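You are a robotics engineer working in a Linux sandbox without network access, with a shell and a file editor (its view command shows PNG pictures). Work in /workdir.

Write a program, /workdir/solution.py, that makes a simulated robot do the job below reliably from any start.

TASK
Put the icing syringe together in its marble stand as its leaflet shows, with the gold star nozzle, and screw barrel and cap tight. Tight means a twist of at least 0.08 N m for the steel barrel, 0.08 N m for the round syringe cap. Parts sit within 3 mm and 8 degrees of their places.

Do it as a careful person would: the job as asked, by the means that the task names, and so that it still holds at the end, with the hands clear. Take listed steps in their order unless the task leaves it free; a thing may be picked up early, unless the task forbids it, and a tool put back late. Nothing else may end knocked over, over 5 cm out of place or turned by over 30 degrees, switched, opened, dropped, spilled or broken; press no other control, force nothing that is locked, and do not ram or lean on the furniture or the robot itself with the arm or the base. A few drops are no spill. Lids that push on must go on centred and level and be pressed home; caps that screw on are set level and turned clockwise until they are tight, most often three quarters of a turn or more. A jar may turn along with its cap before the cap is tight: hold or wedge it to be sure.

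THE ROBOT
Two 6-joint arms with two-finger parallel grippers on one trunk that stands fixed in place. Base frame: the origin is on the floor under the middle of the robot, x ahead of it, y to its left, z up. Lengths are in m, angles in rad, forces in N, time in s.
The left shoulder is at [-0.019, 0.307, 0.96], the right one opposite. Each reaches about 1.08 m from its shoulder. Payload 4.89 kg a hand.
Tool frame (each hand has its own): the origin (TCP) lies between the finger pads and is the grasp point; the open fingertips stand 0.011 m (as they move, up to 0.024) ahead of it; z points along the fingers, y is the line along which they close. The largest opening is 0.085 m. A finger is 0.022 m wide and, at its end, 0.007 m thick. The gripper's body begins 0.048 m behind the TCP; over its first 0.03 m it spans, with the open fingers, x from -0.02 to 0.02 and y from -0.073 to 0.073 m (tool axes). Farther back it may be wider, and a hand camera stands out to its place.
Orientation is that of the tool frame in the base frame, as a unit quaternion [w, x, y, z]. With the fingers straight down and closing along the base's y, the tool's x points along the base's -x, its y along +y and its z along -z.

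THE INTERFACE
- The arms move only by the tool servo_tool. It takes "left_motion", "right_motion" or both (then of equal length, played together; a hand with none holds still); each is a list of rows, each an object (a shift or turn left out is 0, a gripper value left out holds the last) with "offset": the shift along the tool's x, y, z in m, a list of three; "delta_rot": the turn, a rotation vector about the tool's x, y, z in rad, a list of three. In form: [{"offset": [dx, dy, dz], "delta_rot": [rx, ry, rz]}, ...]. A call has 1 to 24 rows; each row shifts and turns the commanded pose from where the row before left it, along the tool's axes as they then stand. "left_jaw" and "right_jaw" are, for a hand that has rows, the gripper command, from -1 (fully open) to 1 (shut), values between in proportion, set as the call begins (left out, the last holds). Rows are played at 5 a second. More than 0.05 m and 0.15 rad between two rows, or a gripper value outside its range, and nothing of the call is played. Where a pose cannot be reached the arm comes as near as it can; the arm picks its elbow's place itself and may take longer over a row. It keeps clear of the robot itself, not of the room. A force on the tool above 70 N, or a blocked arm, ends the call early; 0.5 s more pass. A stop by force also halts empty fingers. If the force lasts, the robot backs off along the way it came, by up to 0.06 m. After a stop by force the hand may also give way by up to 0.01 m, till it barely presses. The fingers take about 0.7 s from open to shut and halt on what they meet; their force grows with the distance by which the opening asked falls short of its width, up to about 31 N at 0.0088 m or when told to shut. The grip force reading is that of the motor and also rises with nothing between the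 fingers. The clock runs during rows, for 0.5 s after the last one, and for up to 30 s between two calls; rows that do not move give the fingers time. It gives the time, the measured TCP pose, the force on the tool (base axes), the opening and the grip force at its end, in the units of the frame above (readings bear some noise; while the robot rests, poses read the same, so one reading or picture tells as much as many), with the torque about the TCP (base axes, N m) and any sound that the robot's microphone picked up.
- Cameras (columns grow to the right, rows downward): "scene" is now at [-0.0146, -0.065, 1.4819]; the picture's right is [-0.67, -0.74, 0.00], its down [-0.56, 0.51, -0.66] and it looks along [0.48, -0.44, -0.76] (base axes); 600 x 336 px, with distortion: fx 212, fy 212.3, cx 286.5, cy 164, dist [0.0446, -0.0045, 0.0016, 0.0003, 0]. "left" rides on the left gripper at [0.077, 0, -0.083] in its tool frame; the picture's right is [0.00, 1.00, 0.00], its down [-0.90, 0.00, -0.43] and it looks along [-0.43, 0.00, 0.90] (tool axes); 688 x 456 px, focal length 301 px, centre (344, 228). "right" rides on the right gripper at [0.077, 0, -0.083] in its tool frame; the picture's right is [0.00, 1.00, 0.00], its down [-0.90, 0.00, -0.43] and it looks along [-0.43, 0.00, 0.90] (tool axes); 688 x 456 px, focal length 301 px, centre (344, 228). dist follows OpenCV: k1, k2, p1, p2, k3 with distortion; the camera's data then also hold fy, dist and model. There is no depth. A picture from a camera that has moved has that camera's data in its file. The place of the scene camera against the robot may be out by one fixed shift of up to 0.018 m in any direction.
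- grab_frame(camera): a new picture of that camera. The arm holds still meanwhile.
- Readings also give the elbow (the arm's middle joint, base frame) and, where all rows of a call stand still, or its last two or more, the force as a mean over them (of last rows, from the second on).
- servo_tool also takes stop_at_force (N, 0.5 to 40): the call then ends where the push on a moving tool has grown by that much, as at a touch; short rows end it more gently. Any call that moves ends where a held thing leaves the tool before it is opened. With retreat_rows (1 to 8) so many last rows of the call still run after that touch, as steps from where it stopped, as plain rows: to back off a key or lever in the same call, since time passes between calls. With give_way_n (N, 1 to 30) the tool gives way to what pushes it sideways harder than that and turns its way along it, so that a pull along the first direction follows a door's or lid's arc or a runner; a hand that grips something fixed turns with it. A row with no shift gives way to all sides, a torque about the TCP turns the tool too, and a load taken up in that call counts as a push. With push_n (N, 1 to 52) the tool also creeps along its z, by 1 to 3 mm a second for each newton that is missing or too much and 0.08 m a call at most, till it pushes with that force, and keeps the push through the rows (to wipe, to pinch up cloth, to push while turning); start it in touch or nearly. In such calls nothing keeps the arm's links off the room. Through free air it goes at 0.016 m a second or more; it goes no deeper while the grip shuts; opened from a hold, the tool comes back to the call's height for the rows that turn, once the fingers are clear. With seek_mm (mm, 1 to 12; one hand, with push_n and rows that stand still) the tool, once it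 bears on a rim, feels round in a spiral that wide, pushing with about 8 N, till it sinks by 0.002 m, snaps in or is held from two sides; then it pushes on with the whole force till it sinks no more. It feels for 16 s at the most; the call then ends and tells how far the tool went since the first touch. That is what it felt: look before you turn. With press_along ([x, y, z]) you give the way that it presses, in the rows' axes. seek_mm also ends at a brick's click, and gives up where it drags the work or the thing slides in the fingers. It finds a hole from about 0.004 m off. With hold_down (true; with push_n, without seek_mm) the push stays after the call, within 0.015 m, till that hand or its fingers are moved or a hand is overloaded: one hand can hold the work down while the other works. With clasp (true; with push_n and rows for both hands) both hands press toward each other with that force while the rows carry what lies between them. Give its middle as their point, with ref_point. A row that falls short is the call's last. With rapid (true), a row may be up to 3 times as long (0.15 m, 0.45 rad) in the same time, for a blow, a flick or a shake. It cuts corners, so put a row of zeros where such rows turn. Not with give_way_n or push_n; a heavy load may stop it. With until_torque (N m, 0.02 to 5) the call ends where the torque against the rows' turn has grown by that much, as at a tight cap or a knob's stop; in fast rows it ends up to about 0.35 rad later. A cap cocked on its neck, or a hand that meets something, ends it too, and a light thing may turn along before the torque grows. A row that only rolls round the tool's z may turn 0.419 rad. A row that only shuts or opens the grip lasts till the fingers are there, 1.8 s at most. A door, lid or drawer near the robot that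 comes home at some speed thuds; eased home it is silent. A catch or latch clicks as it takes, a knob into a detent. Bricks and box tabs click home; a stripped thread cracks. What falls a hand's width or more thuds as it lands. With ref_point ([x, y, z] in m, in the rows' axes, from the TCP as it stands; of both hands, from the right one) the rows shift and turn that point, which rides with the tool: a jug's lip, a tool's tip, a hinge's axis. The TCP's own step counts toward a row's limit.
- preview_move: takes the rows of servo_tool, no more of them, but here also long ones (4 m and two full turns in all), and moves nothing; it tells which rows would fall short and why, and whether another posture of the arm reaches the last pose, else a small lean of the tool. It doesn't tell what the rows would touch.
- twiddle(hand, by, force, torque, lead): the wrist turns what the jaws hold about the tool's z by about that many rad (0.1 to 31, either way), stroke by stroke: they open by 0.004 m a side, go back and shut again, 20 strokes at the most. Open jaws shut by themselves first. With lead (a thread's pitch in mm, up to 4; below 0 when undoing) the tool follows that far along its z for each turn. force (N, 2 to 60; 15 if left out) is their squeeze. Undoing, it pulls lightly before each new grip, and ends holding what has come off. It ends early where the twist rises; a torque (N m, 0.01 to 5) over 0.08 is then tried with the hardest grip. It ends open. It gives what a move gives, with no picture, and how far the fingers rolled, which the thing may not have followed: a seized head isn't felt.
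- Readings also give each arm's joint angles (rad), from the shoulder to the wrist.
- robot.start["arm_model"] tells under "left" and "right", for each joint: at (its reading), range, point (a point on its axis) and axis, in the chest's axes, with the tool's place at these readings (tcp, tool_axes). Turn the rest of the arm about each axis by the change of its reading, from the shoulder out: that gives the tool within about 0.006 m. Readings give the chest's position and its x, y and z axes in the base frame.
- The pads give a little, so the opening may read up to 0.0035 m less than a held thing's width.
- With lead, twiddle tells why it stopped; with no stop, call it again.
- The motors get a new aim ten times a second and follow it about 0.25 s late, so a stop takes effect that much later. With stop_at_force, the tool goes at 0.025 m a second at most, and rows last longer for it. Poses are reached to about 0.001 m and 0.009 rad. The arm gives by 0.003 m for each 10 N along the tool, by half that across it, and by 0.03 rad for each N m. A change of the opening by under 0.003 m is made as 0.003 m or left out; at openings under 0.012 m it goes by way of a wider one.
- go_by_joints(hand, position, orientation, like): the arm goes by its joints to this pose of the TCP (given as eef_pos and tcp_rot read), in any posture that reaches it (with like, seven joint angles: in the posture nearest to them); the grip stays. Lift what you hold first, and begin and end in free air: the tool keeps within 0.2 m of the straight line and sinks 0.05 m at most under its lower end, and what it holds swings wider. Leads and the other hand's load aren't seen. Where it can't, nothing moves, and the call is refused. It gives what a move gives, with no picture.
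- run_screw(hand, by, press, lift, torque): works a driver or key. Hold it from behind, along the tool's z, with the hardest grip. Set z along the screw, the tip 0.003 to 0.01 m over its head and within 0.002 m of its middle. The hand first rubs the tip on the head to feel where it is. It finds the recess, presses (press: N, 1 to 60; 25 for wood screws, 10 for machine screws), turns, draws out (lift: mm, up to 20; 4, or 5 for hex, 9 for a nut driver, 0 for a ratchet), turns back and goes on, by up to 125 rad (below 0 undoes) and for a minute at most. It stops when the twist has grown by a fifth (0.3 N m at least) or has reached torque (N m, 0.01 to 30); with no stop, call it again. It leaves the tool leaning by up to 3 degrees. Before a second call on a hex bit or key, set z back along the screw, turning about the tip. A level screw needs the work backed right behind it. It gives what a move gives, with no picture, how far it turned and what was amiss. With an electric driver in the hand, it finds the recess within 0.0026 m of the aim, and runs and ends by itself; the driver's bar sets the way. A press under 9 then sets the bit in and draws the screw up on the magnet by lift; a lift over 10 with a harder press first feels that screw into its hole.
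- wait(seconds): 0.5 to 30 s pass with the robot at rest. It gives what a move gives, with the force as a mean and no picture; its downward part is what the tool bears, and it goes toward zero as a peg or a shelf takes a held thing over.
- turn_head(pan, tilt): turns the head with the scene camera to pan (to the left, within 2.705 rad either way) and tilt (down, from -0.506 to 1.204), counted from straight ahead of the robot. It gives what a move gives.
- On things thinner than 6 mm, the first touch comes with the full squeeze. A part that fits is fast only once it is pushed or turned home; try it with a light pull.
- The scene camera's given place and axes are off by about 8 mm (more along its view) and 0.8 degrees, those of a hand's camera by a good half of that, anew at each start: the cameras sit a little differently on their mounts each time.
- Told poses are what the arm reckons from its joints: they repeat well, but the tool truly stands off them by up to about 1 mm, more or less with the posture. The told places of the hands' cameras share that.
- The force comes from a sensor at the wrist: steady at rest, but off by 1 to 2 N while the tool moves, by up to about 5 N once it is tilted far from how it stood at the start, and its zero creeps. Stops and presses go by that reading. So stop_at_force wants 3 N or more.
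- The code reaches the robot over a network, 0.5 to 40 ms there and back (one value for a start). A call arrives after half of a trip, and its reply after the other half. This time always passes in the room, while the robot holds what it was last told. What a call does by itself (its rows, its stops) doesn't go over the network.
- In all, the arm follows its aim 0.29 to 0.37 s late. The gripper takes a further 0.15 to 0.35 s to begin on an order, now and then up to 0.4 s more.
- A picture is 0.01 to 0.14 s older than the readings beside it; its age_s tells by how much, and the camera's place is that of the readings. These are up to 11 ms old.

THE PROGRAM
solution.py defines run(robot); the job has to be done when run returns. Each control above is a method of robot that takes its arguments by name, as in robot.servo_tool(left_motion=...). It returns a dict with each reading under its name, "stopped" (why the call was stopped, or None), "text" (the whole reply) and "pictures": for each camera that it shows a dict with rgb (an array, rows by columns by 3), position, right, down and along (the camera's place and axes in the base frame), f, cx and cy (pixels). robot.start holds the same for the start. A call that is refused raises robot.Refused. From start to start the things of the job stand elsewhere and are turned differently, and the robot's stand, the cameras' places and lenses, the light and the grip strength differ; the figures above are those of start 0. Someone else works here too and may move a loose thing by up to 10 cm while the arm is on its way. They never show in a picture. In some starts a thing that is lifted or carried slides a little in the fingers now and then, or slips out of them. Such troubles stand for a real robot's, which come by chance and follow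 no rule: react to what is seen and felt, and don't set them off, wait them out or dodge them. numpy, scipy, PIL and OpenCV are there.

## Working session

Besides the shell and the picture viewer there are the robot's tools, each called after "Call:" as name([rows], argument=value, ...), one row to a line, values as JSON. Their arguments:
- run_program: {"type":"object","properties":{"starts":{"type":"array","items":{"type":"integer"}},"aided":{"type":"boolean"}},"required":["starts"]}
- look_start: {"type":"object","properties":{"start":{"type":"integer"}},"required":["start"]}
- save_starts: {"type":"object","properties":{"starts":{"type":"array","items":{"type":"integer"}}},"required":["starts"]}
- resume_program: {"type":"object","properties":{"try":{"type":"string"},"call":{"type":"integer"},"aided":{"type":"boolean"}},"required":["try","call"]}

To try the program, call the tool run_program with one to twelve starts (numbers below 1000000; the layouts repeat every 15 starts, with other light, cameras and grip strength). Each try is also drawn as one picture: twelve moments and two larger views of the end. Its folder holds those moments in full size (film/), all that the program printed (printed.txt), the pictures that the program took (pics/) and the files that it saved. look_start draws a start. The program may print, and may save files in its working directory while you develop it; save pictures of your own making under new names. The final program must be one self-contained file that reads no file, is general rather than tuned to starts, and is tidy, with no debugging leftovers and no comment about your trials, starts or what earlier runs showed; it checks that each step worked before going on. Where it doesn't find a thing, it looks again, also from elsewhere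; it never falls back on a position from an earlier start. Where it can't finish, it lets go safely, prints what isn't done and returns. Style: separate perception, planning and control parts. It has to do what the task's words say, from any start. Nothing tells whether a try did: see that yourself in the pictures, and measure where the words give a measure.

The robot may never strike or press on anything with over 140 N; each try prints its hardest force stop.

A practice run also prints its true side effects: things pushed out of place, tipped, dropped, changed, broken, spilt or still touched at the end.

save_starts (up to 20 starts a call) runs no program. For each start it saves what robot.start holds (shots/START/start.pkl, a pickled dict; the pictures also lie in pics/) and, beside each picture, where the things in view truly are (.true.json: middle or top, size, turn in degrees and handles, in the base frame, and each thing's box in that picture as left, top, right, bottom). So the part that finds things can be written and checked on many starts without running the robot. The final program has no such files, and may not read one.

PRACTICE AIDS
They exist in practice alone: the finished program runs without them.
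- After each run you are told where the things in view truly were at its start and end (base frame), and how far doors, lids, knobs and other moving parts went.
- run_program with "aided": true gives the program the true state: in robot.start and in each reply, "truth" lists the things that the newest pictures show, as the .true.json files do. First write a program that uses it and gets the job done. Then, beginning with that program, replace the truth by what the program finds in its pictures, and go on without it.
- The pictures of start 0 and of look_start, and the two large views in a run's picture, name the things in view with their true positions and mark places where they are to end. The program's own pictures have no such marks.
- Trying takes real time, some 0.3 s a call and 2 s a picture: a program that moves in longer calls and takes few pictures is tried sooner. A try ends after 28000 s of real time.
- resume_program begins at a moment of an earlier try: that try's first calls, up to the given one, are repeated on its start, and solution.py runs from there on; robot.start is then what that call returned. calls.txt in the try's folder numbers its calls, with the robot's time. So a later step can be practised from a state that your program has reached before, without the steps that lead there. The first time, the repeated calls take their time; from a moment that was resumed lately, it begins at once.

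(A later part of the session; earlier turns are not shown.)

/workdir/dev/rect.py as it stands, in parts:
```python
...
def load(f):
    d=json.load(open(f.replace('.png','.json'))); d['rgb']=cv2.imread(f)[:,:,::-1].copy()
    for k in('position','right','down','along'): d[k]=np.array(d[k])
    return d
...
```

```bash
cd /workdir && ls && cat src/10_geometry.py && cat dev/collect.py
```

```text
dev
pics
runs
shots
solution.py
src
start0
"""Assembles the icing syringe in its marble stand, in the order of the leaflet:
collar, star nozzle, barrel (screwed tight), plunger, cap (screwed tight).

The file has five parts: geometry, perception, planning, control and the job itself.
Units are m, rad, N and s; frames are 4x4 matrices in the robot's base frame.
"""
import itertools
from dataclasses import dataclass, field

import cv2
import numpy as np
from scipy import ndimage
from scipy.optimize import least_squares
from scipy.spatial.transform import Rotation

# ======================================================================================
# GEOMETRY: frames, the arms, the gripper and the parts
# ======================================================================================

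TABLE_Z = 0.74
UP = np.array([0.0, 0.0, 1.0])
FINGERS_DOWN = np.diag([-1.0, 1.0, -1.0])
FULL_GAP = 0.085


def unit(v):
    v = np.asarray(v, float)
    return v / np.maximum(np.linalg.norm(v, axis=-1, keepdims=True), 1e-12)


def wrap(angle, period=2 * np.pi):
    return (angle + period / 2) % period - period / 2


def heading(angle):
    return np.stack([np.cos(angle), np.sin(angle), np.zeros_like(angle)], -1)


def frame(position=(0, 0, 0), rotation=np.eye(3)):
    """Builds one frame, or a stack of them."""
    position, rotation = np.asarray(position, float), np.asarray(rotation, float)
    out = np.zeros(np.broadcast_shapes(position.shape[:-1], rotation.shape[:-2]) + (4, 4))
    out[..., :3, :3], out[..., :3, 3], out[..., 3, 3] = rotation, position, 1.0
    return out


def invert(frames):
    back = np.swapaxes(frames[..., :3, :3], -1, -2)
    return frame(-np.einsum("...ij,...j->...i", back, frames[..., :3, 3]), back)


def carry(frames, points):
    """Points given in each of the frames, as seen from outside."""
    return points @ np.swapaxes(frames[..., :3, :3], -1, -2) + frames[..., None, :3, 3]


def turn(vector):
    vector = np.asarray(vector, float)
    return Rotation.from_rotvec(vector.reshape(-1, 3)).as_matrix().reshape(vector.shape + (3,))


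def yawed(angle):
    return turn(np.multiply.outer(angle, UP))


def shifted(frames, shift):
    out = frames.copy()
    out[..., :3, 3] += shift
    return out


def difference(a, b):
    """Distance and angle between two frames."""
    return (np.linalg.norm(a[:3, 3] - b[:3, 3]),
            Rotation.from_matrix(a[:3, :3].T @ b[:3, :3]).magnitude())


def tool_rotation(yaw, roll=0.0, pitch=0.0):
    """Fingers down with the camera looking toward yaw; pitch leans the fingers that way."""
    angles = np.stack(np.broadcast_arrays(yaw, roll, np.negative(pitch)), -1)
    matrices = Rotation.from_euler("ZXY", angles.reshape(-1, 3)).as_matrix()
    return matrices.reshape(angles.shape + (3,)) @ FINGERS_DOWN


def tool_angles(rotation):
    return Rotation.from_matrix(rotation @ FINGERS_DOWN).as_euler("ZXY") * [1, 1, -1]


class Kinematics:
    """Closed-form inverse kinematics of one arm, elbow up, from the robot's own model."""

    def __init__(self, start, side):
        model = start["arm_model"][side]
        point, axis = np.array(model["point"]), np.array(model["axis"])
        self.base = point[0] + start["chest position"]
        self.sign = axis[0][2]
        across = axis[1]
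        in_plane = lambda v: np.linalg.norm(v - across * (v @ across))
        self.upper = in_plane(point[3] - point[1])
        self.fore = in_plane(point[4] - point[3])
        self.offset = (point[5] - point[0]) @ across
        self.wrist = abs((point[6] - point[5]) @ axis[5])
        self.hand = abs((np.array(model["tcp"]) - point[5]) @ axis[6])
        self.limits = np.array(model["range"])[[0, 1, 3, 4, 5, 6]]
        self.limits += [[0.1, -0.1], [0.1, -0.1], [0.3, -0.17], [0.1, -0.1], [0, 0], [0.1, -0.1]]
        self.limits[4] = 0.35, np.pi - 0.35

    def solve(self, tools):
        """Joint angles, whether they are allowed, and the links' end points."""
        along, back = tools[..., :3, 2], -tools[..., :3, 0]
        wrist = tools[..., :3, 3] - self.hand * along
        reach = wrist - self.base
        radius = np.maximum(np.hypot(reach[..., 0], reach[..., 1]), abs(self.offset) + 1e-3)
        swing = np.arctan2(reach[..., 1], reach[..., 0]) - np.arcsin(self.offset / radius)
        out, across = heading(swing), heading(swing + np.pi / 2)
        link = unit(np.cross(along, across))
        dot = lambda a, b: np.sum(a * b, -1)
        far, high = dot(reach - self.wrist * link, out), (reach - self.wrist * link)[..., 2]
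        cosine = (far ** 2 + high ** 2 - self.upper ** 2 - self.fore ** 2) / (2 * self.upper * self.fore)
        elbow = np.arccos(np.clip(cosine, -1, 1))
        lift = np.arctan2(far, high) - np.arctan2(self.fore * np.sin(elbow),
                                                  self.upper + self.fore * np.cos(elbow))
        joints = np.stack([
            self.sign * swing, lift, elbow,
            lift + elbow + np.arctan2(link[..., 2], dot(link, out)),
            np.arccos(np.clip(self.sign * dot(along, across), -1, 1)),
            self.sign * np.arctan2(dot(np.cross(link, back), along), dot(link, back))], -1)
        allowed = np.all((joints >= self.limits[:, 0]) & (joints <= self.limits[:, 1]), -1)
        elbow_at = self.base + self.upper * (np.sin(lift)[..., None] * out + np.cos(lift)[..., None] * UP)
        knee = wrist - self.wrist * link
        return joints, allowed, np.stack([elbow_at, knee - self.offset * across, knee, wrist], -2)

    def coordinates(self, tool):
        """Position, yaw, roll and pitch, with the yaw counted as the last joint winds."""
        joints = self.solve(tool)[0]
        yaw, roll, pitch = tool_angles(tool[:3, :3])
        wound = self.sign * (joints[0] - joints[5])
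        return np.array([*tool[:3, 3], wound + wrap(yaw - wound), roll, pitch])

    def path(self, tools, step=0.012, angle_step=0.07):
        """Closely spaced frames through the given ones."""
        knots = [self.coordinates(tool) for tool in tools]
        rows = [knots[0][None]]
        for a, b in zip(knots, knots[1:]):
            count = int(np.ceil(max(np.linalg.norm(b[:3] - a[:3]) / step,
                                    np.abs(b[3:] - a[3:]).sum() / angle_step, 1)))
            rows.append(np.linspace(a, b, count + 1)[1:])
        rows = np.concatenate(rows)
        return frame(rows[:, :3], tool_rotation(*rows[:, 3:].T))


def tip_reach(gap):
    """How far the fingertips stand ahead of the TCP at this opening."""
    return np.interp(gap, [0, 0.017, 0.029, 0.042, 0.053, 0.0685, 0.085],
                     [0.024, 0.0244, 0.0238, 0.0223, 0.0203, 0.0168, 0.011])

import pickle
class Mover:
    def __init__(s,robot):
        s.r=robot; s.last=robot.start; s.k={a:Kinematics(robot.start,a) for a in('left','right')}; s.log=[]
    def tool(s,a):
        w,x,y,z=s.last[a+'_tcp_rot']; return frame(s.last[a+'_eef_pos'],Rotation.from_quat([x,y,z,w]).as_matrix())
    def go(s,a,*tools,jaw=None,step=0.045,astep=0.14,**kw):
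        P=s.k[a].path([s.tool(a),*tools],step,astep)
        ok=s.k[a].solve(P)[1]
        if not ok[1:].all(): print('unreachable',ok.astype(int)); return False
        i=1
        while i<len(P):
            seg=np.concatenate([s.tool(a)[None],P[i:i+24]]); i+=24
            D=invert(seg[:-1])@seg[1:]
            rows=[{'offset':d[:3,3].tolist(),'delta_rot':Rotation.from_matrix(d[:3,:3]).as_rotvec().tolist()} for d in D]
            k={a+'_motion':rows}
            if jaw is not None: k[a+'_jaw']=jaw
            s.last=s.r.servo_tool(**k,**kw)
            if s.last['stopped']: 'as was asked' in s.last['stopped'] or print('STOP',s.last['time'],s.last['stopped'][:150]); return False
        e=difference(s.tool(a),tools[-1]); q=s.k[a].solve(s.tool(a))[0]; qq=np.array(s.last[a+'_joint angles'])[[0,1,3,4,5,6]]
        if e[0]>0.003 or abs(q-qq).max()>0.03: print('err',e,q-qq)
        return True
    def look(s,a,tag):
        g=s.r.grab_frame(camera=a); s.log.append(dict(tag=tag,side=a,pic=g['pictures'][a],tool=s.tool(a),gap=s.last[a+'_finger_gap'],truth=g.get('truth'),time=s.last['time'])); return g
def run(robot):
    m=Mover(robot); st=robot.start
    sc=st['pictures']['scene']; C=sc['position']+sc['along']*(TABLE_Z-sc['position'][2])/sc['along'][2]
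    C=C+0.06*unit(C*[1,1,0])
    a=min(m.k,key=lambda a:np.linalg.norm((C-m.k[a].base)[:2])+(0.1 if a=='left' else 0)); o='left' if a=='right' else 'right'
    sg=m.k[o].sign; t=m.tool(o)
    m.go(o,shifted(t,[0,0,max(0,1.1-t[2,3])]),frame([0.36,-sg*0.62,1.12],tool_rotation(-sg*0.5)))
    t=m.tool(a); m.go(a,shifted(t,[0,0,max(0.001,1.06-t[2,3])]))
    h=np.arctan2(*(C-m.k[a].base)[1::-1]); e,u=heading(h),heading(h+np.pi/2)
    for de,du,dy,ro,pi in((-0.12,0,0,0,0),(-0.22,0.18,-0.8,0,0.3),(-0.03,0.14,-1.7,0,-0.1),(-0.0,0.0,-2.4,0,-0.45),(-0.2,0,0,0,0.45),(-0.2,-0.2,0.8,0,0.25),(-0.03,-0.14,1.7,0,-0.1),(0,0,2.5,0,-0.4)):
        for k in range(8):
            p=C+(de-0.02*k)*e+du*u; p[2]=1.05
            T=frame(p,tool_rotation(h+dy,ro,pi))
            if m.k[a].solve(T)[1]: break
        if m.go(a,T): m.look(a,'survey')
    TT={}
    for l in [st]+m.log:
        for t in l['truth']: TT[t['name']]=t
    m.go(a,frame([*(C-0.15*e)[:2],1.05],tool_rotation(h)),frame([*(C-0.15*e)[:2],0.92],tool_rotation(h)))
    pl=np.array(TT['plunger']['centre'])
    for n in('marble syringe stand','six-sided collar','star nozzle','steel barrel','plunger','round syringe cap'):
        c=np.array(TT[n]['centre']); top=TT[n]['foot_top_z'][1]; hh=np.arctan2(*(c-m.k[a].base)[1::-1])
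        z=top+0.07 if np.linalg.norm((c-pl)[:2])>0.14 else 0.93
        for dy in((0,-1.3,1.3) if 'stand' in n else (0,1.0)):
            for k in range(8):
                p=c-0.02*k*heading(hh); p[2]=z
                T=frame(p,tool_rotation(hh+dy)); Th=shifted(T,[0,0,0.93-z]); 
                if m.k[a].solve(Th)[1] and m.k[a].solve(T)[1]: break
            t=m.tool(a)
            if m.go(a,shifted(t,[0,0,0.93-t[2,3]]),Th,T): m.look(a,n)
    def upd(g):
        for t in g['truth']: TT[t['name']]=t
    def jaw(j): m.last=robot.servo_tool(**{a+'_motion':[{}]*3,a+'_jaw':j})
    def st_(n,tag):
        upd(m.look(a,tag+' '+n)); t=TT[n]; T=m.tool(a)
        rel=T[:3,:3].T@(np.array(t['centre'])-T[:3,3])
        m.notes.append((n[-6:],tag,m.last['time'],np.round(rel*1000).astype(int).tolist(),t['tilt'],m.last[a+'_finger_gap'],np.array(t['centre']).tolist()))
    m.notes=[]
    for n,zg,w in(('six-sided collar',0.778,0.052),('star nozzle',0.793,0.03),('plunger',0.882,0.015),('round syringe cap',0.764,0.054)):
        t=m.tool(a); m.go(a,shifted(t,[0,0,0.93-t[2,3]]),jaw=1-(w+0.018)/0.0425)
        ok=False
        for rep in range(3):
            c=np.array(TT[n]['centre']); hh=np.arctan2(*(c-m.k[a].base)[1::-1])
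            ys=np.radians(TT[n]['yaw']+60*np.arange(6)) if 'collar' in n else hh+np.linspace(-1.2,1.2,9)
            ys=[y for y in ys if abs(wrap(y-hh))<1.3]
            oth=np.array([v['centre'] for k,v in TT.items() if k!=n and 'leaflet' not in k])[:,:2]
            y=max(ys,key=lambda y:min(np.linalg.norm(oth-(c+s*0.05*heading(y+np.pi/2))[:2],axis=1).min() for s in(1,-1)))
            G=frame([c[0],c[1],zg],tool_rotation(y))
            if not m.k[a].solve(shifted(G,[0,0,0.08]))[1] or TT[n]['tilt']>20: break
            t=m.tool(a)
            if not m.go(a,shifted(t,[0,0,0.93-t[2,3]]),shifted(G,[0,0,0.93-zg]),shifted(G,[0,0,0.07])): break
            st_(n,'pre')
            if np.linalg.norm(np.array(TT[n]['centre'])-c)>0.003: print('MOVED at pre',n,c,TT[n]['centre'],TT[n]['tilt'],m.last['time']); continue
            m.go(a,G,step=0.02); st_(n,'at')
            if np.linalg.norm(np.array(TT[n]['centre'])-c)>0.003: print('MOVED at grasp',n,c,TT[n]['centre'],TT[n]['tilt'],m.last['time']); continue
            ok=True; break
        if not ok: continue
        jaw(1); H=shifted(G,[0,0,0.06]); H2=shifted(H,-0.01*heading(hh))
        ok=m.go(a,H,step=0.02); st_(n,'held')
        for i in range(2):
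            if not ok: break
            ok=m.go(a,*[shifted(H,0.02*heading(hh+2+j)) for j in range(0,16,2)],H,step=0.02); st_(n,'held')
        if ok: m.go(a,shifted(G,[0,0,0.015]),step=0.02); m.go(a,shifted(G,[0,0,-0.01]),step=0.003,stop_at_force=3)
        jaw(1-(w+0.018)/0.0425); t=m.tool(a); m.go(a,shifted(t,[0,0,0.07]),step=0.02); st_(n,'left')
    open('notes.txt','w').write('\n'.join(map(str,m.notes)))
    for l in m.log: l['pic']=dict(l['pic'])
    pickle.dump(dict(start={k:v for k,v in st.items()},log=m.log,side=a),open('data.pkl','wb'))
```

```bash
cd /workdir; ls runs; for s in 15 26 29; do echo == $s; cat runs/010_start$s/notes.txt | cut -c1-200; done
```

```text
002_start1
003_start0
004_start0
005_start0
006_start5
007_start5
008_start5
009_start1
009_start3
010_start15
010_start17
010_start19
010_start20
010_start21
010_start22
010_start23
010_start24
010_start25
010_start26
010_start27
010_start29
== 15
('collar', 'pre', 81.2, [1, 1, 94], 0, 0.0699, [0.568, -0.368, 0.754])
('collar', 'at', 82.7, [0, 1, 23], 0, 0.0699, [0.568, -0.368, 0.754])
('collar', 'held', 86.2, [1, 0, 23], 0, 0.0521, [0.567, -0.369, 0.815])
('collar', 'held', 90.3, [0, 0, 26], 0, 0.0521, [0.568, -0.368, 0.812])
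('collar', 'held', 94.6, [1, 0, 26], 0, 0.0521, [0.567, -0.369, 0.812])
('collar', 'left', 101.3, [1, 0, 96], 0, 0.0699, [0.568, -0.369, 0.754])
('nozzle', 'pre', 106.1, [-1, -1, 104], 0, 0.0481, [0.455, -0.335, 0.759])
('nozzle', 'at', 107.6, [0, 0, 34], 0, 0.0481, [0.455, -0.335, 0.759])
('nozzle', 'held', 111.0, [0, 0, 34], 1, 0.0296, [0.454, -0.335, 0.819])
('nozzle', 'held', 115.0, [0, 0, 33], 0, 0.0296, [0.455, -0.334, 0.82])
('nozzle', 'held', 118.9, [1, 0, 33], 1, 0.0296, [0.454, -0.335, 0.819])
('nozzle', 'left', 125.8, [1, 0, 104], 0, 0.0485, [0.455, -0.335, 0.759])
('lunger', 'pre', 130.9, [1, -1, 143], 0, 0.0333, [0.737, -0.519, 0.809])
('lunger', 'at', 132.4, [1, 1, 73], 0, 0.0333, [0.737, -0.519, 0.809])
('lunger', 'held', 135.6, [0, -1, 76], 0, 0.0152, [0.737, -0.52, 0.867])
('lunger', 'held', 139.0, [23, -16, 133], 0, 0.0, [0.738, -0.531, 0.809])
('lunger', 'left', 142.2, [23, -16, 203], 0, 0.0329, [0.738, -0.531, 0.809])
('ge cap', 'pre', 148.3, [1, -1, 85], 0, 0.072, [0.699, -0.665, 0.749])
('ge cap', 'at', 149.8, [0, 0, 14], 0, 0.072, [0.699, -0.665, 0.749])
('ge cap', 'held', 153.2, [0, 0, 14], 0, 0.054, [0.699, -0.665, 0.811])
('ge cap', 'held', 157.2, [0, 0, 14], 0, 0.054, [0.699, -0.665, 0.809])
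('ge cap', 'held', 161.3, [0, 0, 13], 0, 0.054, [0.699, -0.665, 0.811])
('ge cap', 'left', 168.3, [0, -1, 84], 0, 0.072, [0.699, -0.665, 0.749])
== 26
('collar', 'pre', 76.4, [-2, -1, 94], 0, 0.0703, [0.558, 0.01, 0.754])
('collar', 'at', 77.9, [1, 0, 25], 0, 0.0703, [0.558, 0.01, 0.754])
('collar', 'held', 81.6, [0, 0, 24], 0, 0.0522, [0.558, 0.009, 0.813])
('collar', 'held', 85.7, [1, 0, 24], 0, 0.0522, [0.558, 0.01, 0.814])
('collar', 'held', 86.7, [-22, 3, 84], 0, 0.0144, [0.548, 0.013, 0.754])
('collar', 'left', 90.6, [-22, 3, 154], 0, 0.0703, [0.548, 0.013, 0.754])
('nozzle', 'pre', 96.5, [0, 0, 104], 0, 0.0485, [0.622, -0.093, 0.759])
('nozzle', 'at', 98.0, [0, 0, 34], 0, 0.0485, [0.622, -0.093, 0.759])
('nozzle', 'held', 100.9, [0, 0, 34], 1, 0.03, [0.622, -0.093, 0.819])
('nozzle', 'held', 105.1, [0, 0, 34], 0, 0.03, [0.622, -0.092, 0.819])
('nozzle', 'held', 109.2, [0, -1, 34], 0, 0.03, [0.621, -0.093, 0.819])
('nozzle', 'left', 115.8, [0, 0, 104], 0, 0.0485, [0.622, -0.093, 0.759])
== 29
('collar', 'pre', 79.1, [1, 0, 94], 0, 0.07, [0.541, 0.054, 0.754])
('collar', 'at', 81.0, [1, 0, 24], 0, 0.07, [0.541, 0.054, 0.754])
('collar', 'held', 85.0, [0, 0, 26], 1, 0.052, [0.54, 0.054, 0.812])
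('collar', 'held', 89.1, [-1, 0, 27], 1, 0.052, [0.542, 0.054, 0.811])
('collar', 'held', 93.4, [0, 0, 26], 1, 0.052, [0.541, 0.053, 0.812])
('collar', 'left', 99.8, [0, -1, 96], 0, 0.0704, [0.541, 0.054, 0.754])
('nozzle', 'pre', 104.0, [-1, 0, 104], 0, 0.0484, [0.66, -0.096, 0.759])
('nozzle', 'at', 105.5, [0, -1, 33], 0, 0.0484, [0.66, -0.096, 0.759])
('nozzle', 'held', 108.7, [0, 0, 33], 0, 0.0301, [0.661, -0.097, 0.821])
('nozzle', 'held', 113.0, [0, 0, 33], 0, 0.0301, [0.66, -0.096, 0.82])
('nozzle', 'held', 117.2, [0, 0, 35], 0, 0.0292, [0.66, -0.096, 0.818])
('nozzle', 'left', 123.6, [1, 0, 106], 0, 0.0484, [0.66, -0.095, 0.759])
('lunger', 'pre', 126.4, [-1, 1, 143], 0, 0.0337, [0.593, 0.0, 0.809])
('lunger', 'at', 127.9, [0, 0, 73], 0, 0.0337, [0.593, 0.0, 0.809])
('lunger', 'held', 131.1, [0, 0, 72], 1, 0.016, [0.592, 0.0, 0.869])
('lunger', 'held', 135.0, [1, -1, 73], 0, 0.016, [0.593, 0.0, 0.869])
('lunger', 'held', 138.8, [-89, 24, 185], 92, 0.0, [0.672, -0.038, 0.757])
('lunger', 'left', 142.2, [-90, 25, 258], 95, 0.0328, [0.673, -0.039, 0.754])
('ge cap', 'pre', 146.6, [0, 0, 85], 0, 0.072, [0.747, -0.193, 0.749])
('ge cap', 'at', 148.1, [0, 0, 14], 0, 0.072, [0.747, -0.193, 0.749])
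('ge cap', 'held', 151.5, [-1, 0, 14], 0, 0.0524, [0.748, -0.193, 0.81])
('ge cap', 'held', 155.6, [-1, 1, 11], 0, 0.052, [0.748, -0.194, 0.814])
('ge cap', 'held', 159.9, [-1, 0, 11], 0, 0.052, [0.748, -0.193, 0.813])
('ge cap', 'left', 166.7, [0, 0, 82], 0, 0.0724, [0.747, -0.194, 0.749])
```

```bash
cd /workdir && for s in 17 19 20 21 22 23 24 25 27; do echo == $s; cat runs/010_start$s/printed.txt | cut -c1-220 | head -12; python3 - <<E
rows=[eval(l) for l in open('runs/010_start$s/notes.txt') if l.strip()]
import itertools
for n,g in itertools.groupby(rows,key=lambda r:r[0]):
    g=list(g); print(n,' | '.join('%s %s t%d g%.1f'%(r[1][0],','.join(map(str,r[3])),r[4],r[5]*1000) for r in g))
E
done
```

```text
== 17
collar p 0,0,94 t0 g70.0 | a -1,1,23 t0 g70.0 | h -1,0,23 t0 g51.9 | h -1,0,23 t0 g51.9 | h -1,-1,24 t0 g51.9 | l -2,-1,93 t0 g70.4
ge cap p -1,-1,85 t0 g72.4 | a 0,1,16 t0 g72.4 | h 1,0,15 t1 g53.2 | h 1,0,15 t0 g53.2 | h 1,0,15 t0 g53.2 | l 1,-1,86 t0 g72.4
== 19
collar p -1,0,96 t0 g70.6 | a 0,0,23 t0 g70.6 | h 0,-1,23 t0 g51.9 | h 0,-1,24 t0 g51.9 | h 0,-1,24 t0 g51.9 | l 0,-2,93 t0 g70.6
ge cap p 1,2,87 t0 g72.5 | a 0,0,14 t0 g72.5 | h 0,0,13 t1 g53.0 | h 0,-1,14 t0 g53.0 | h 0,-1,14 t0 g53.0 | l 0,-2,84 t0 g72.5
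== 20
err (np.float64(0.012553069596162765), 0.15002257044298453) [0.00253869 0.00127121 0.00119922 0.00390535 0.00076075 0.00255734]
err (np.float64(0.19890469423177076), 0.9521909435165051) [-0.00119171  0.00134203  0.00136216  0.00222523 -0.00116173 -0.0022341 ]
collar p -2,0,93 t0 g69.9 | a 1,0,24 t0 g69.9 | h 1,0,24 t0 g52.0 | h 1,0,24 t1 g52.0 | h 1,0,24 t0 g52.0 | l 0,-1,93 t0 g69.9
nozzle p -1,0,104 t0 g48.1 | a 0,0,34 t0 g48.1 | h -1,-1,34 t0 g29.1 | h -1,-1,33 t1 g29.1 | h -1,-1,33 t1 g29.1 | l -1,-2,104 t0 g48.4
lunger p 0,0,143 t0 g33.3 | a 0,0,73 t0 g33.3 | h 2,0,73 t0 g15.6 | h 2,-1,73 t1 g15.6 | h 1,0,73 t0 g15.6 | l 2,-1,144 t0 g33.3
ge cap p 1,1,84 t0 g72.3 | a 0,0,15 t0 g72.3 | h 1,-1,15 t0 g52.5 | h 0,0,15 t0 g52.5 | h 0,-1,15 t0 g52.5 | l -1,-1,85 t0 g72.8
== 21
unreachable [1 1 1 1 1 1 0 0 1 1 1 1 0 0 1 1 1 1]
unreachable [1 1 0 0 0]
collar p 0,0,94 t0 g70.0 | a 0,0,24 t0 g70.0 | h 0,0,24 t0 g52.0 | h 0,1,24 t1 g52.0 | h 0,0,24 t0 g52.0 | l -1,1,94 t0 g70.4
nozzle p 0,0,105 t0 g48.4 | a 1,0,34 t0 g48.4 | h 1,1,33 t0 g30.0 | h 1,0,33 t0 g30.0 | h 1,0,33 t0 g30.0 | l 0,1,104 t0 g48.8
lunger p 0,0,142 t0 g32.8 | a 0,0,74 t0 g32.8 | h 0,0,73 t0 g15.6 | h 0,0,73 t0 g15.6 | l -93,4,188 t95 g33.6
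ge cap p 0,-2,84 t0 g72.4 | a 0,0,16 t0 g72.4 | h 0,0,15 t0 g52.4 | h 1,1,15 t1 g52.4 | h 1,0,15 t0 g52.4 | l -1,0,85 t0 g72.8
== 22
collar p 0,0,94 t0 g70.3 | a 0,0,24 t0 g70.0 | h 1,0,24 t0 g52.1 | h 0,0,24 t0 g52.1 | h 0,0,24 t0 g52.1 | l 0,0,94 t0 g70.0
nozzle p 0,-1,104 t0 g47.9 | a 0,0,34 t0 g47.9 | h 0,0,33 t1 g29.7 | h 0,0,33 t0 g29.7 | h 0,0,34 t1 g29.7 | l 0,0,103 t0 g48.4
ge cap p 0,-1,85 t0 g72.5 | a 0,0,15 t0 g72.5 | h 1,0,14 t1 g53.5 | h 1,0,14 t0 g53.5 | h 0,0,15 t1 g53.5 | l 1,0,85 t0 g72.8
== 23
collar p 0,-1,94 t0 g70.6 | a 0,1,24 t0 g70.6 | h 0,1,23 t0 g51.8 | h 0,1,24 t0 g51.8 | h -1,1,23 t0 g51.8 | l 0,0,94 t0 g69.8
nozzle p -1,0,103 t0 g47.9 | a -1,0,34 t0 g47.9 | h -1,0,33 t0 g29.5 | h -1,1,33 t1 g29.5 | h -1,1,33 t0 g29.5 | l -1,0,104 t0 g48.2
== 24
collar p -1,0,95 t0 g70.0 | a 0,0,23 t0 g70.0 | h 0,0,23 t1 g52.0 | h 0,0,24 t0 g52.0 | h 0,0,23 t0 g52.0 | l 0,-1,93 t0 g70.4
nozzle p 1,0,105 t0 g48.4 | a 0,0,35 t0 g48.4 | h 0,0,34 t1 g29.6 | h 0,0,34 t0 g29.6 | h -1,0,34 t0 g29.6 | l 0,0,104 t0 g48.4
lunger p 0,0,144 t0 g32.4 | a 0,0,73 t0 g32.4 | h 1,0,77 t0 g15.6 | h 0,1,77 t0 g15.6 | h 0,0,78 t0 g15.6 | l 0,0,150 t0 g33.6
ge cap p -1,0,85 t0 g72.4 | a 1,-1,15 t0 g72.4 | h 1,0,14 t0 g52.4 | h 0,0,15 t1 g52.4 | h 0,0,14 t0 g52.4 | l 0,0,85 t0 g72.0
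== 25
collar p 0,0,95 t0 g69.9 | a 0,0,24 t0 g69.9 | h 0,0,24 t0 g52.2 | h 0,-1,24 t0 g52.2 | h 1,0,24 t0 g52.2 | l 0,0,94 t0 g69.9
nozzle p 1,0,104 t0 g48.1 | a 0,1,33 t0 g48.1 | h 0,0,33 t0 g29.6 | h -1,0,33 t0 g29.6 | h -1,0,33 t1 g29.6 | l -1,-1,103 t0 g48.5
lunger p 0,1,143 t0 g33.3 | a 1,0,73 t0 g33.3 | h 1,0,74 t0 g15.9 | h 0,0,73 t1 g15.9 | h 0,1,73 t0 g15.9 | l 1,0,143 t0 g33.7
ge cap p 0,1,85 t0 g72.5 | a 0,0,15 t0 g72.5 | h -1,0,14 t0 g54.0 | h -1,0,14 t1 g54.0 | h -1,0,15 t0 g54.0 | l -1,-1,84 t0 g72.2
== 27
collar p 1,0,94 t0 g70.0 | a 0,1,24 t0 g70.0 | h 0,1,24 t0 g52.0 | h 0,0,24 t0 g52.0 | h 0,1,24 t0 g52.0 | l -1,-1,94 t0 g70.4
nozzle p 0,0,104 t0 g48.4 | a 0,0,34 t0 g48.4 | h 0,0,33 t0 g29.6 | h 0,0,37 t0 g29.2 | h 1,0,42 t0 g28.8 | l 0,1,112 t0 g48.4
lunger p 0,1,143 t0 g33.6 | a 1,0,73 t0 g33.6 | h 0,-1,74 t1 g16.0 | h 1,0,73 t1 g16.0 | h 0,0,74 t1 g16.0 | l 1,0,144 t0 g32.8
ge cap p 0,1,85 t0 g72.8 | a 0,-1,15 t0 g72.8 | h 0,0,14 t0 g52.4 | h 0,0,15 t0 g52.4 | h 0,0,14 t0 g52.4 | l 0,1,85 t0 g71.6
```

```bash
cd /workdir && cat dev/rect.py dev/mont.py dev/pr.sh; python3 - <<'E'
import pickle,numpy as np,cv2
d=pickle.load(open('runs/010_start20/data.pkl','rb'))
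print([l['tag'] for l in d['log']])
print(d['log'][0]['pic'].keys())
print(d['log'][0]['truth'])
ims=[l['pic']['rgb'] for l in d['log'] if l['tag']=='survey']
while len(ims)<9: ims.append(np.zeros_like(ims[0]))
M=np.vstack([np.hstack(ims[i:i+3]) for i in (0,3,6)])
cv2.imwrite('/tmp/m.png',cv2.resize(M[...,::-1],None,fx=.8,fy=.8,interpolation=cv2.INTER_AREA))
E
```

```text
import cv2,json,numpy as np
def load(f):
    d=json.load(open(f.replace('.png','.json'))); d['rgb']=cv2.imread(f)[:,:,::-1].copy()
    for k in('position','right','down','along'): d[k]=np.array(d[k])
    return d
def proj(d,P):
    v=P-d['position']; z=v@d['along']
    return np.stack([d['cx']+d['f']*(v@d['right'])/z,d['cy']+d['f']*(v@d['down'])/z],-1)
def rect(d,o,ex,ey,xr,yr,res,grid=0.01,gain=1.0):
    xs=np.arange(xr[0],xr[1],res); ys=np.arange(yr[0],yr[1],res)
    P=np.array(o)+xs[None,:,None]*np.array(ex)+ys[:,None,None]*np.array(ey)
    uv=proj(d,P).astype(np.float32)
    im=cv2.remap(d['rgb'][:,:,::-1].copy(),uv[...,0]-0.5,uv[...,1]-0.5,cv2.INTER_CUBIC)
    im=(255*(im/255.)**(1/gain)).astype(np.uint8)
    ov=im.copy()
    for g in np.arange(np.ceil(xr[0]/grid),xr[1]/grid):
        x=int(round((g*grid-xr[0])/res)); cv2.line(ov,(x,0),(x,im.shape[0]),(0,255,0) if g else (0,0,255),1); cv2.putText(im,'%d'%round(g*grid*1000),(x+1,10),0,0.33,(0,255,255),1)
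    for g in np.arange(np.ceil(yr[0]/grid),yr[1]/grid):
        y=int(round((g*grid-yr[0])/res)); cv2.line(ov,(0,y),(im.shape[1],y),(0,255,0) if g else (0,0,255),1); cv2.putText(im,'%d'%round(g*grid*1000),(0,y-1),0,0.33,(0,255,255),1)
    return cv2.addWeighted(im,0.75,ov,0.25,0)
import sys,cv2,numpy as np
# mont.py out cols scale files...
out,cols,sc=sys.argv[1],int(sys.argv[2]),float(sys.argv[3])
ims=[]
for f in sys.argv[4:]:
    i=cv2.imread(f); i=cv2.resize(i,(int(688*sc),int(456*sc)),interpolation=cv2.INTER_CUBIC if sc>1 else cv2.INTER_AREA)
    cv2.putText(i,'/'.join(f.split('/')[-3::2])[:-4],(4,14),0,0.45,(0,255,255),1); ims.append(i)
while len(ims)%cols: ims.append(np.zeros_like(ims[0]))
cv2.imwrite(out,np.vstack([np.hstack(ims[i:i+cols]) for i in range(0,len(ims),cols)]))
#!/bin/bash
d=$(ls -d runs/* | tail -1); echo $d; grep -v -e '^move' -e '^left_' -e '^chest' -e '^head' -e ^STOP $d/printed.txt | cut -c1-${1:-300}
['survey', 'survey', 'survey', 'survey', 'survey', 'survey', 'survey', 'survey', 'marble syringe stand', 'marble syringe stand', 'marble syringe stand', 'six-sided collar', 'six-sided collar', 'star nozzle', 'star nozzle', 'steel barrel', 'steel barrel', 'plunger', 'plunger', 'round syringe cap', 'round syringe cap', 'pre six-sided collar', 'at six-sided collar', 'held six-sided collar', 'held six-sided collar', 'held six-sided collar', 'left six-sided collar', 'pre star nozzle', 'at star nozzle', 'held star nozzle', 'held star nozzle', 'held star nozzle', 'left star nozzle', 'pre plunger', 'at plunger', 'held plunger', 'held plunger', 'held plunger', 'left plunger', 'pre round syringe cap', 'at round syringe cap', 'held round syringe cap', 'held round syringe cap', 'held round syringe cap', 'left round syringe cap']
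dict_keys(['position', 'right', 'down', 'along', 'f', 'cx', 'cy', 'age_s', 'rgb'])
[{'name': 'marble syringe stand', 'centre': [0.567, -0.481, 0.765], 'size': [0.12, 0.1, 0.05], 'yaw': 175.0, 'tilt': 0, 'foot_top_z': [0.74, 0.79]}, {'name': 'six-sided collar', 'centre': [0.429, -0.379, 0.754], 'size': [0.06, 0.052, 0.028], 'yaw': 151.0, 'tilt': 0, 'foot_top_z': [0.74, 0.768]}, {'name': 'star nozzle', 'centre': [0.534, -0.374, 0.759], 'size': [0.03, 0.03, 0.039], 'yaw': -85.0, 'tilt': 0, 'foot_top_z': [0.74, 0.779]}, {'name': 'plunger', 'centre': [0.72, -0.669, 0.809], 'size': [0.037, 0.037, 0.138], 'yaw': 23.0, 'tilt': 0, 'foot_top_z': [0.74, 0.878]}, {'name': 'steel barrel', 'centre': [0.423, -0.559, 0.762], 'size': [0.044, 0.044, 0.105], 'yaw': -61.0, 'tilt': 90, 'foot_top_z': [0.74, 0.784]}, {'name': 'round syringe cap', 'centre': [0.52, -0.635, 0.749], 'size': [0.054, 0.054, 0.019], 'yaw': 180.0, 'tilt': 0, 'foot_top_z': [0.74, 0.759]}, {'name': 'hulled strawberry', 'centre': [0.465, -0.821, 0.761], 'size': [0.028, 0.028, 0.034], 'yaw': -90.0, 'tilt': 0, 'foot_top_z': [0.744, 0.778]}, {'name': 'hulled strawberry', 'centre': [0.525, -0.821, 0.761], 'size': [0.028, 0.028, 0.034], 'yaw': 120.0, 'tilt': 0, 'foot_top_z': [0.744, 0.778]}, {'name': 'hulled strawberry', 'centre': [0.465, -0.875, 0.761], 'size': [0.028, 0.028, 0.034], 'yaw': -20.0, 'tilt': 0, 'foot_top_z': [0.744, 0.778]}, {'name': 'strawberry plate', 'centre': [0.495, -0.875, 0.744], 'size': [0.17, 0.125, 0.008], 'yaw': -90.0, 'tilt': 0, 'foot_top_z': [0.74, 0.748]}]
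```

View /tmp/m.png

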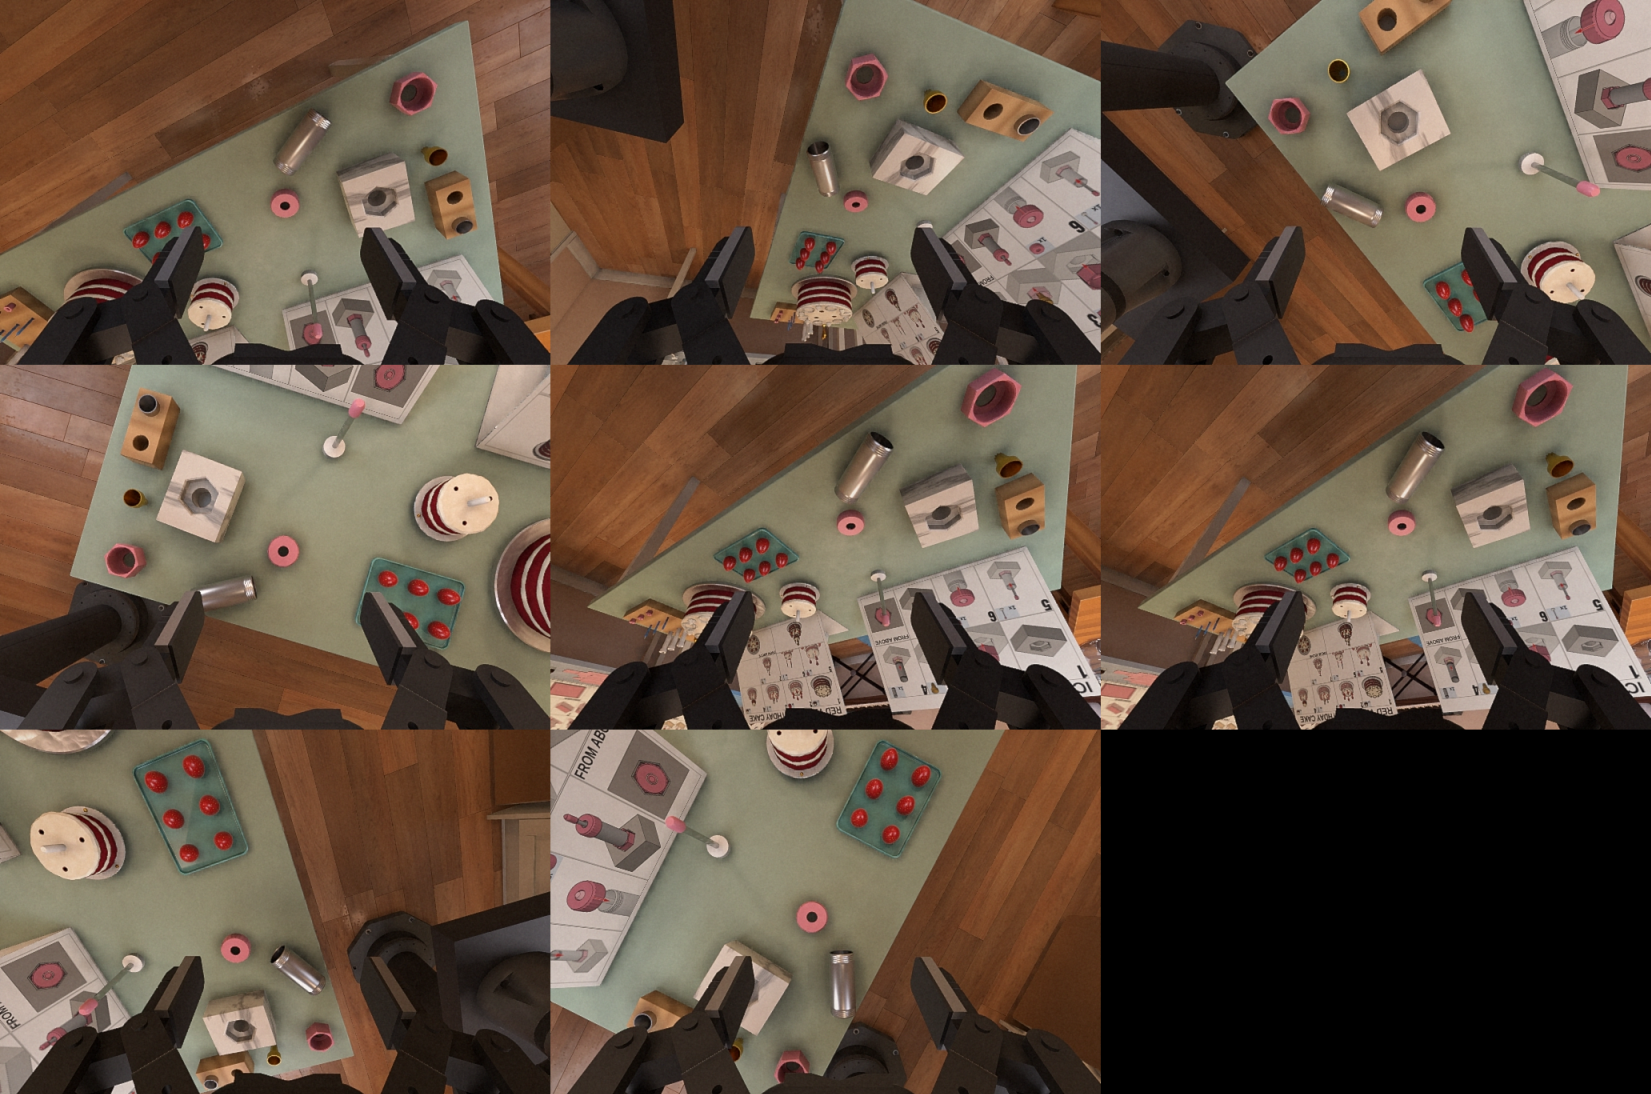

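```bash
cd /workdir && python3 - <<'E'
import pickle,numpy as np,cv2
d=pickle.load(open('runs/010_start20/data.pkl','rb'))
L=d['log']
ims=[L[i]['pic']['rgb'] for i in (8,15,21,23,27,29,33,35,41)]
M=np.vstack([np.hstack(ims[i:i+3]) for i in (0,3,6)])
cv2.imwrite('/tmp/m.png',cv2.resize(M[...,::-1],None,fx=.9,fy=.9,interpolation=cv2.INTER_AREA))
E
grep -n -B1 -A3 -i -e short -e stopped runs/010_start20/calls.txt | head -30; sed -n 8,16p runs/010_start20/calls.txt | cut -c1-250
```

```text
8 11.2 s grab_frame
9 13.4 s servo_tool
10 13.4 s grab_frame
11 18.6 s servo_tool
12 18.6 s grab_frame
13 19.5 s servo_tool
14 19.5 s grab_frame
15 23.5 s servo_tool
16 23.5 s grab_frame
```

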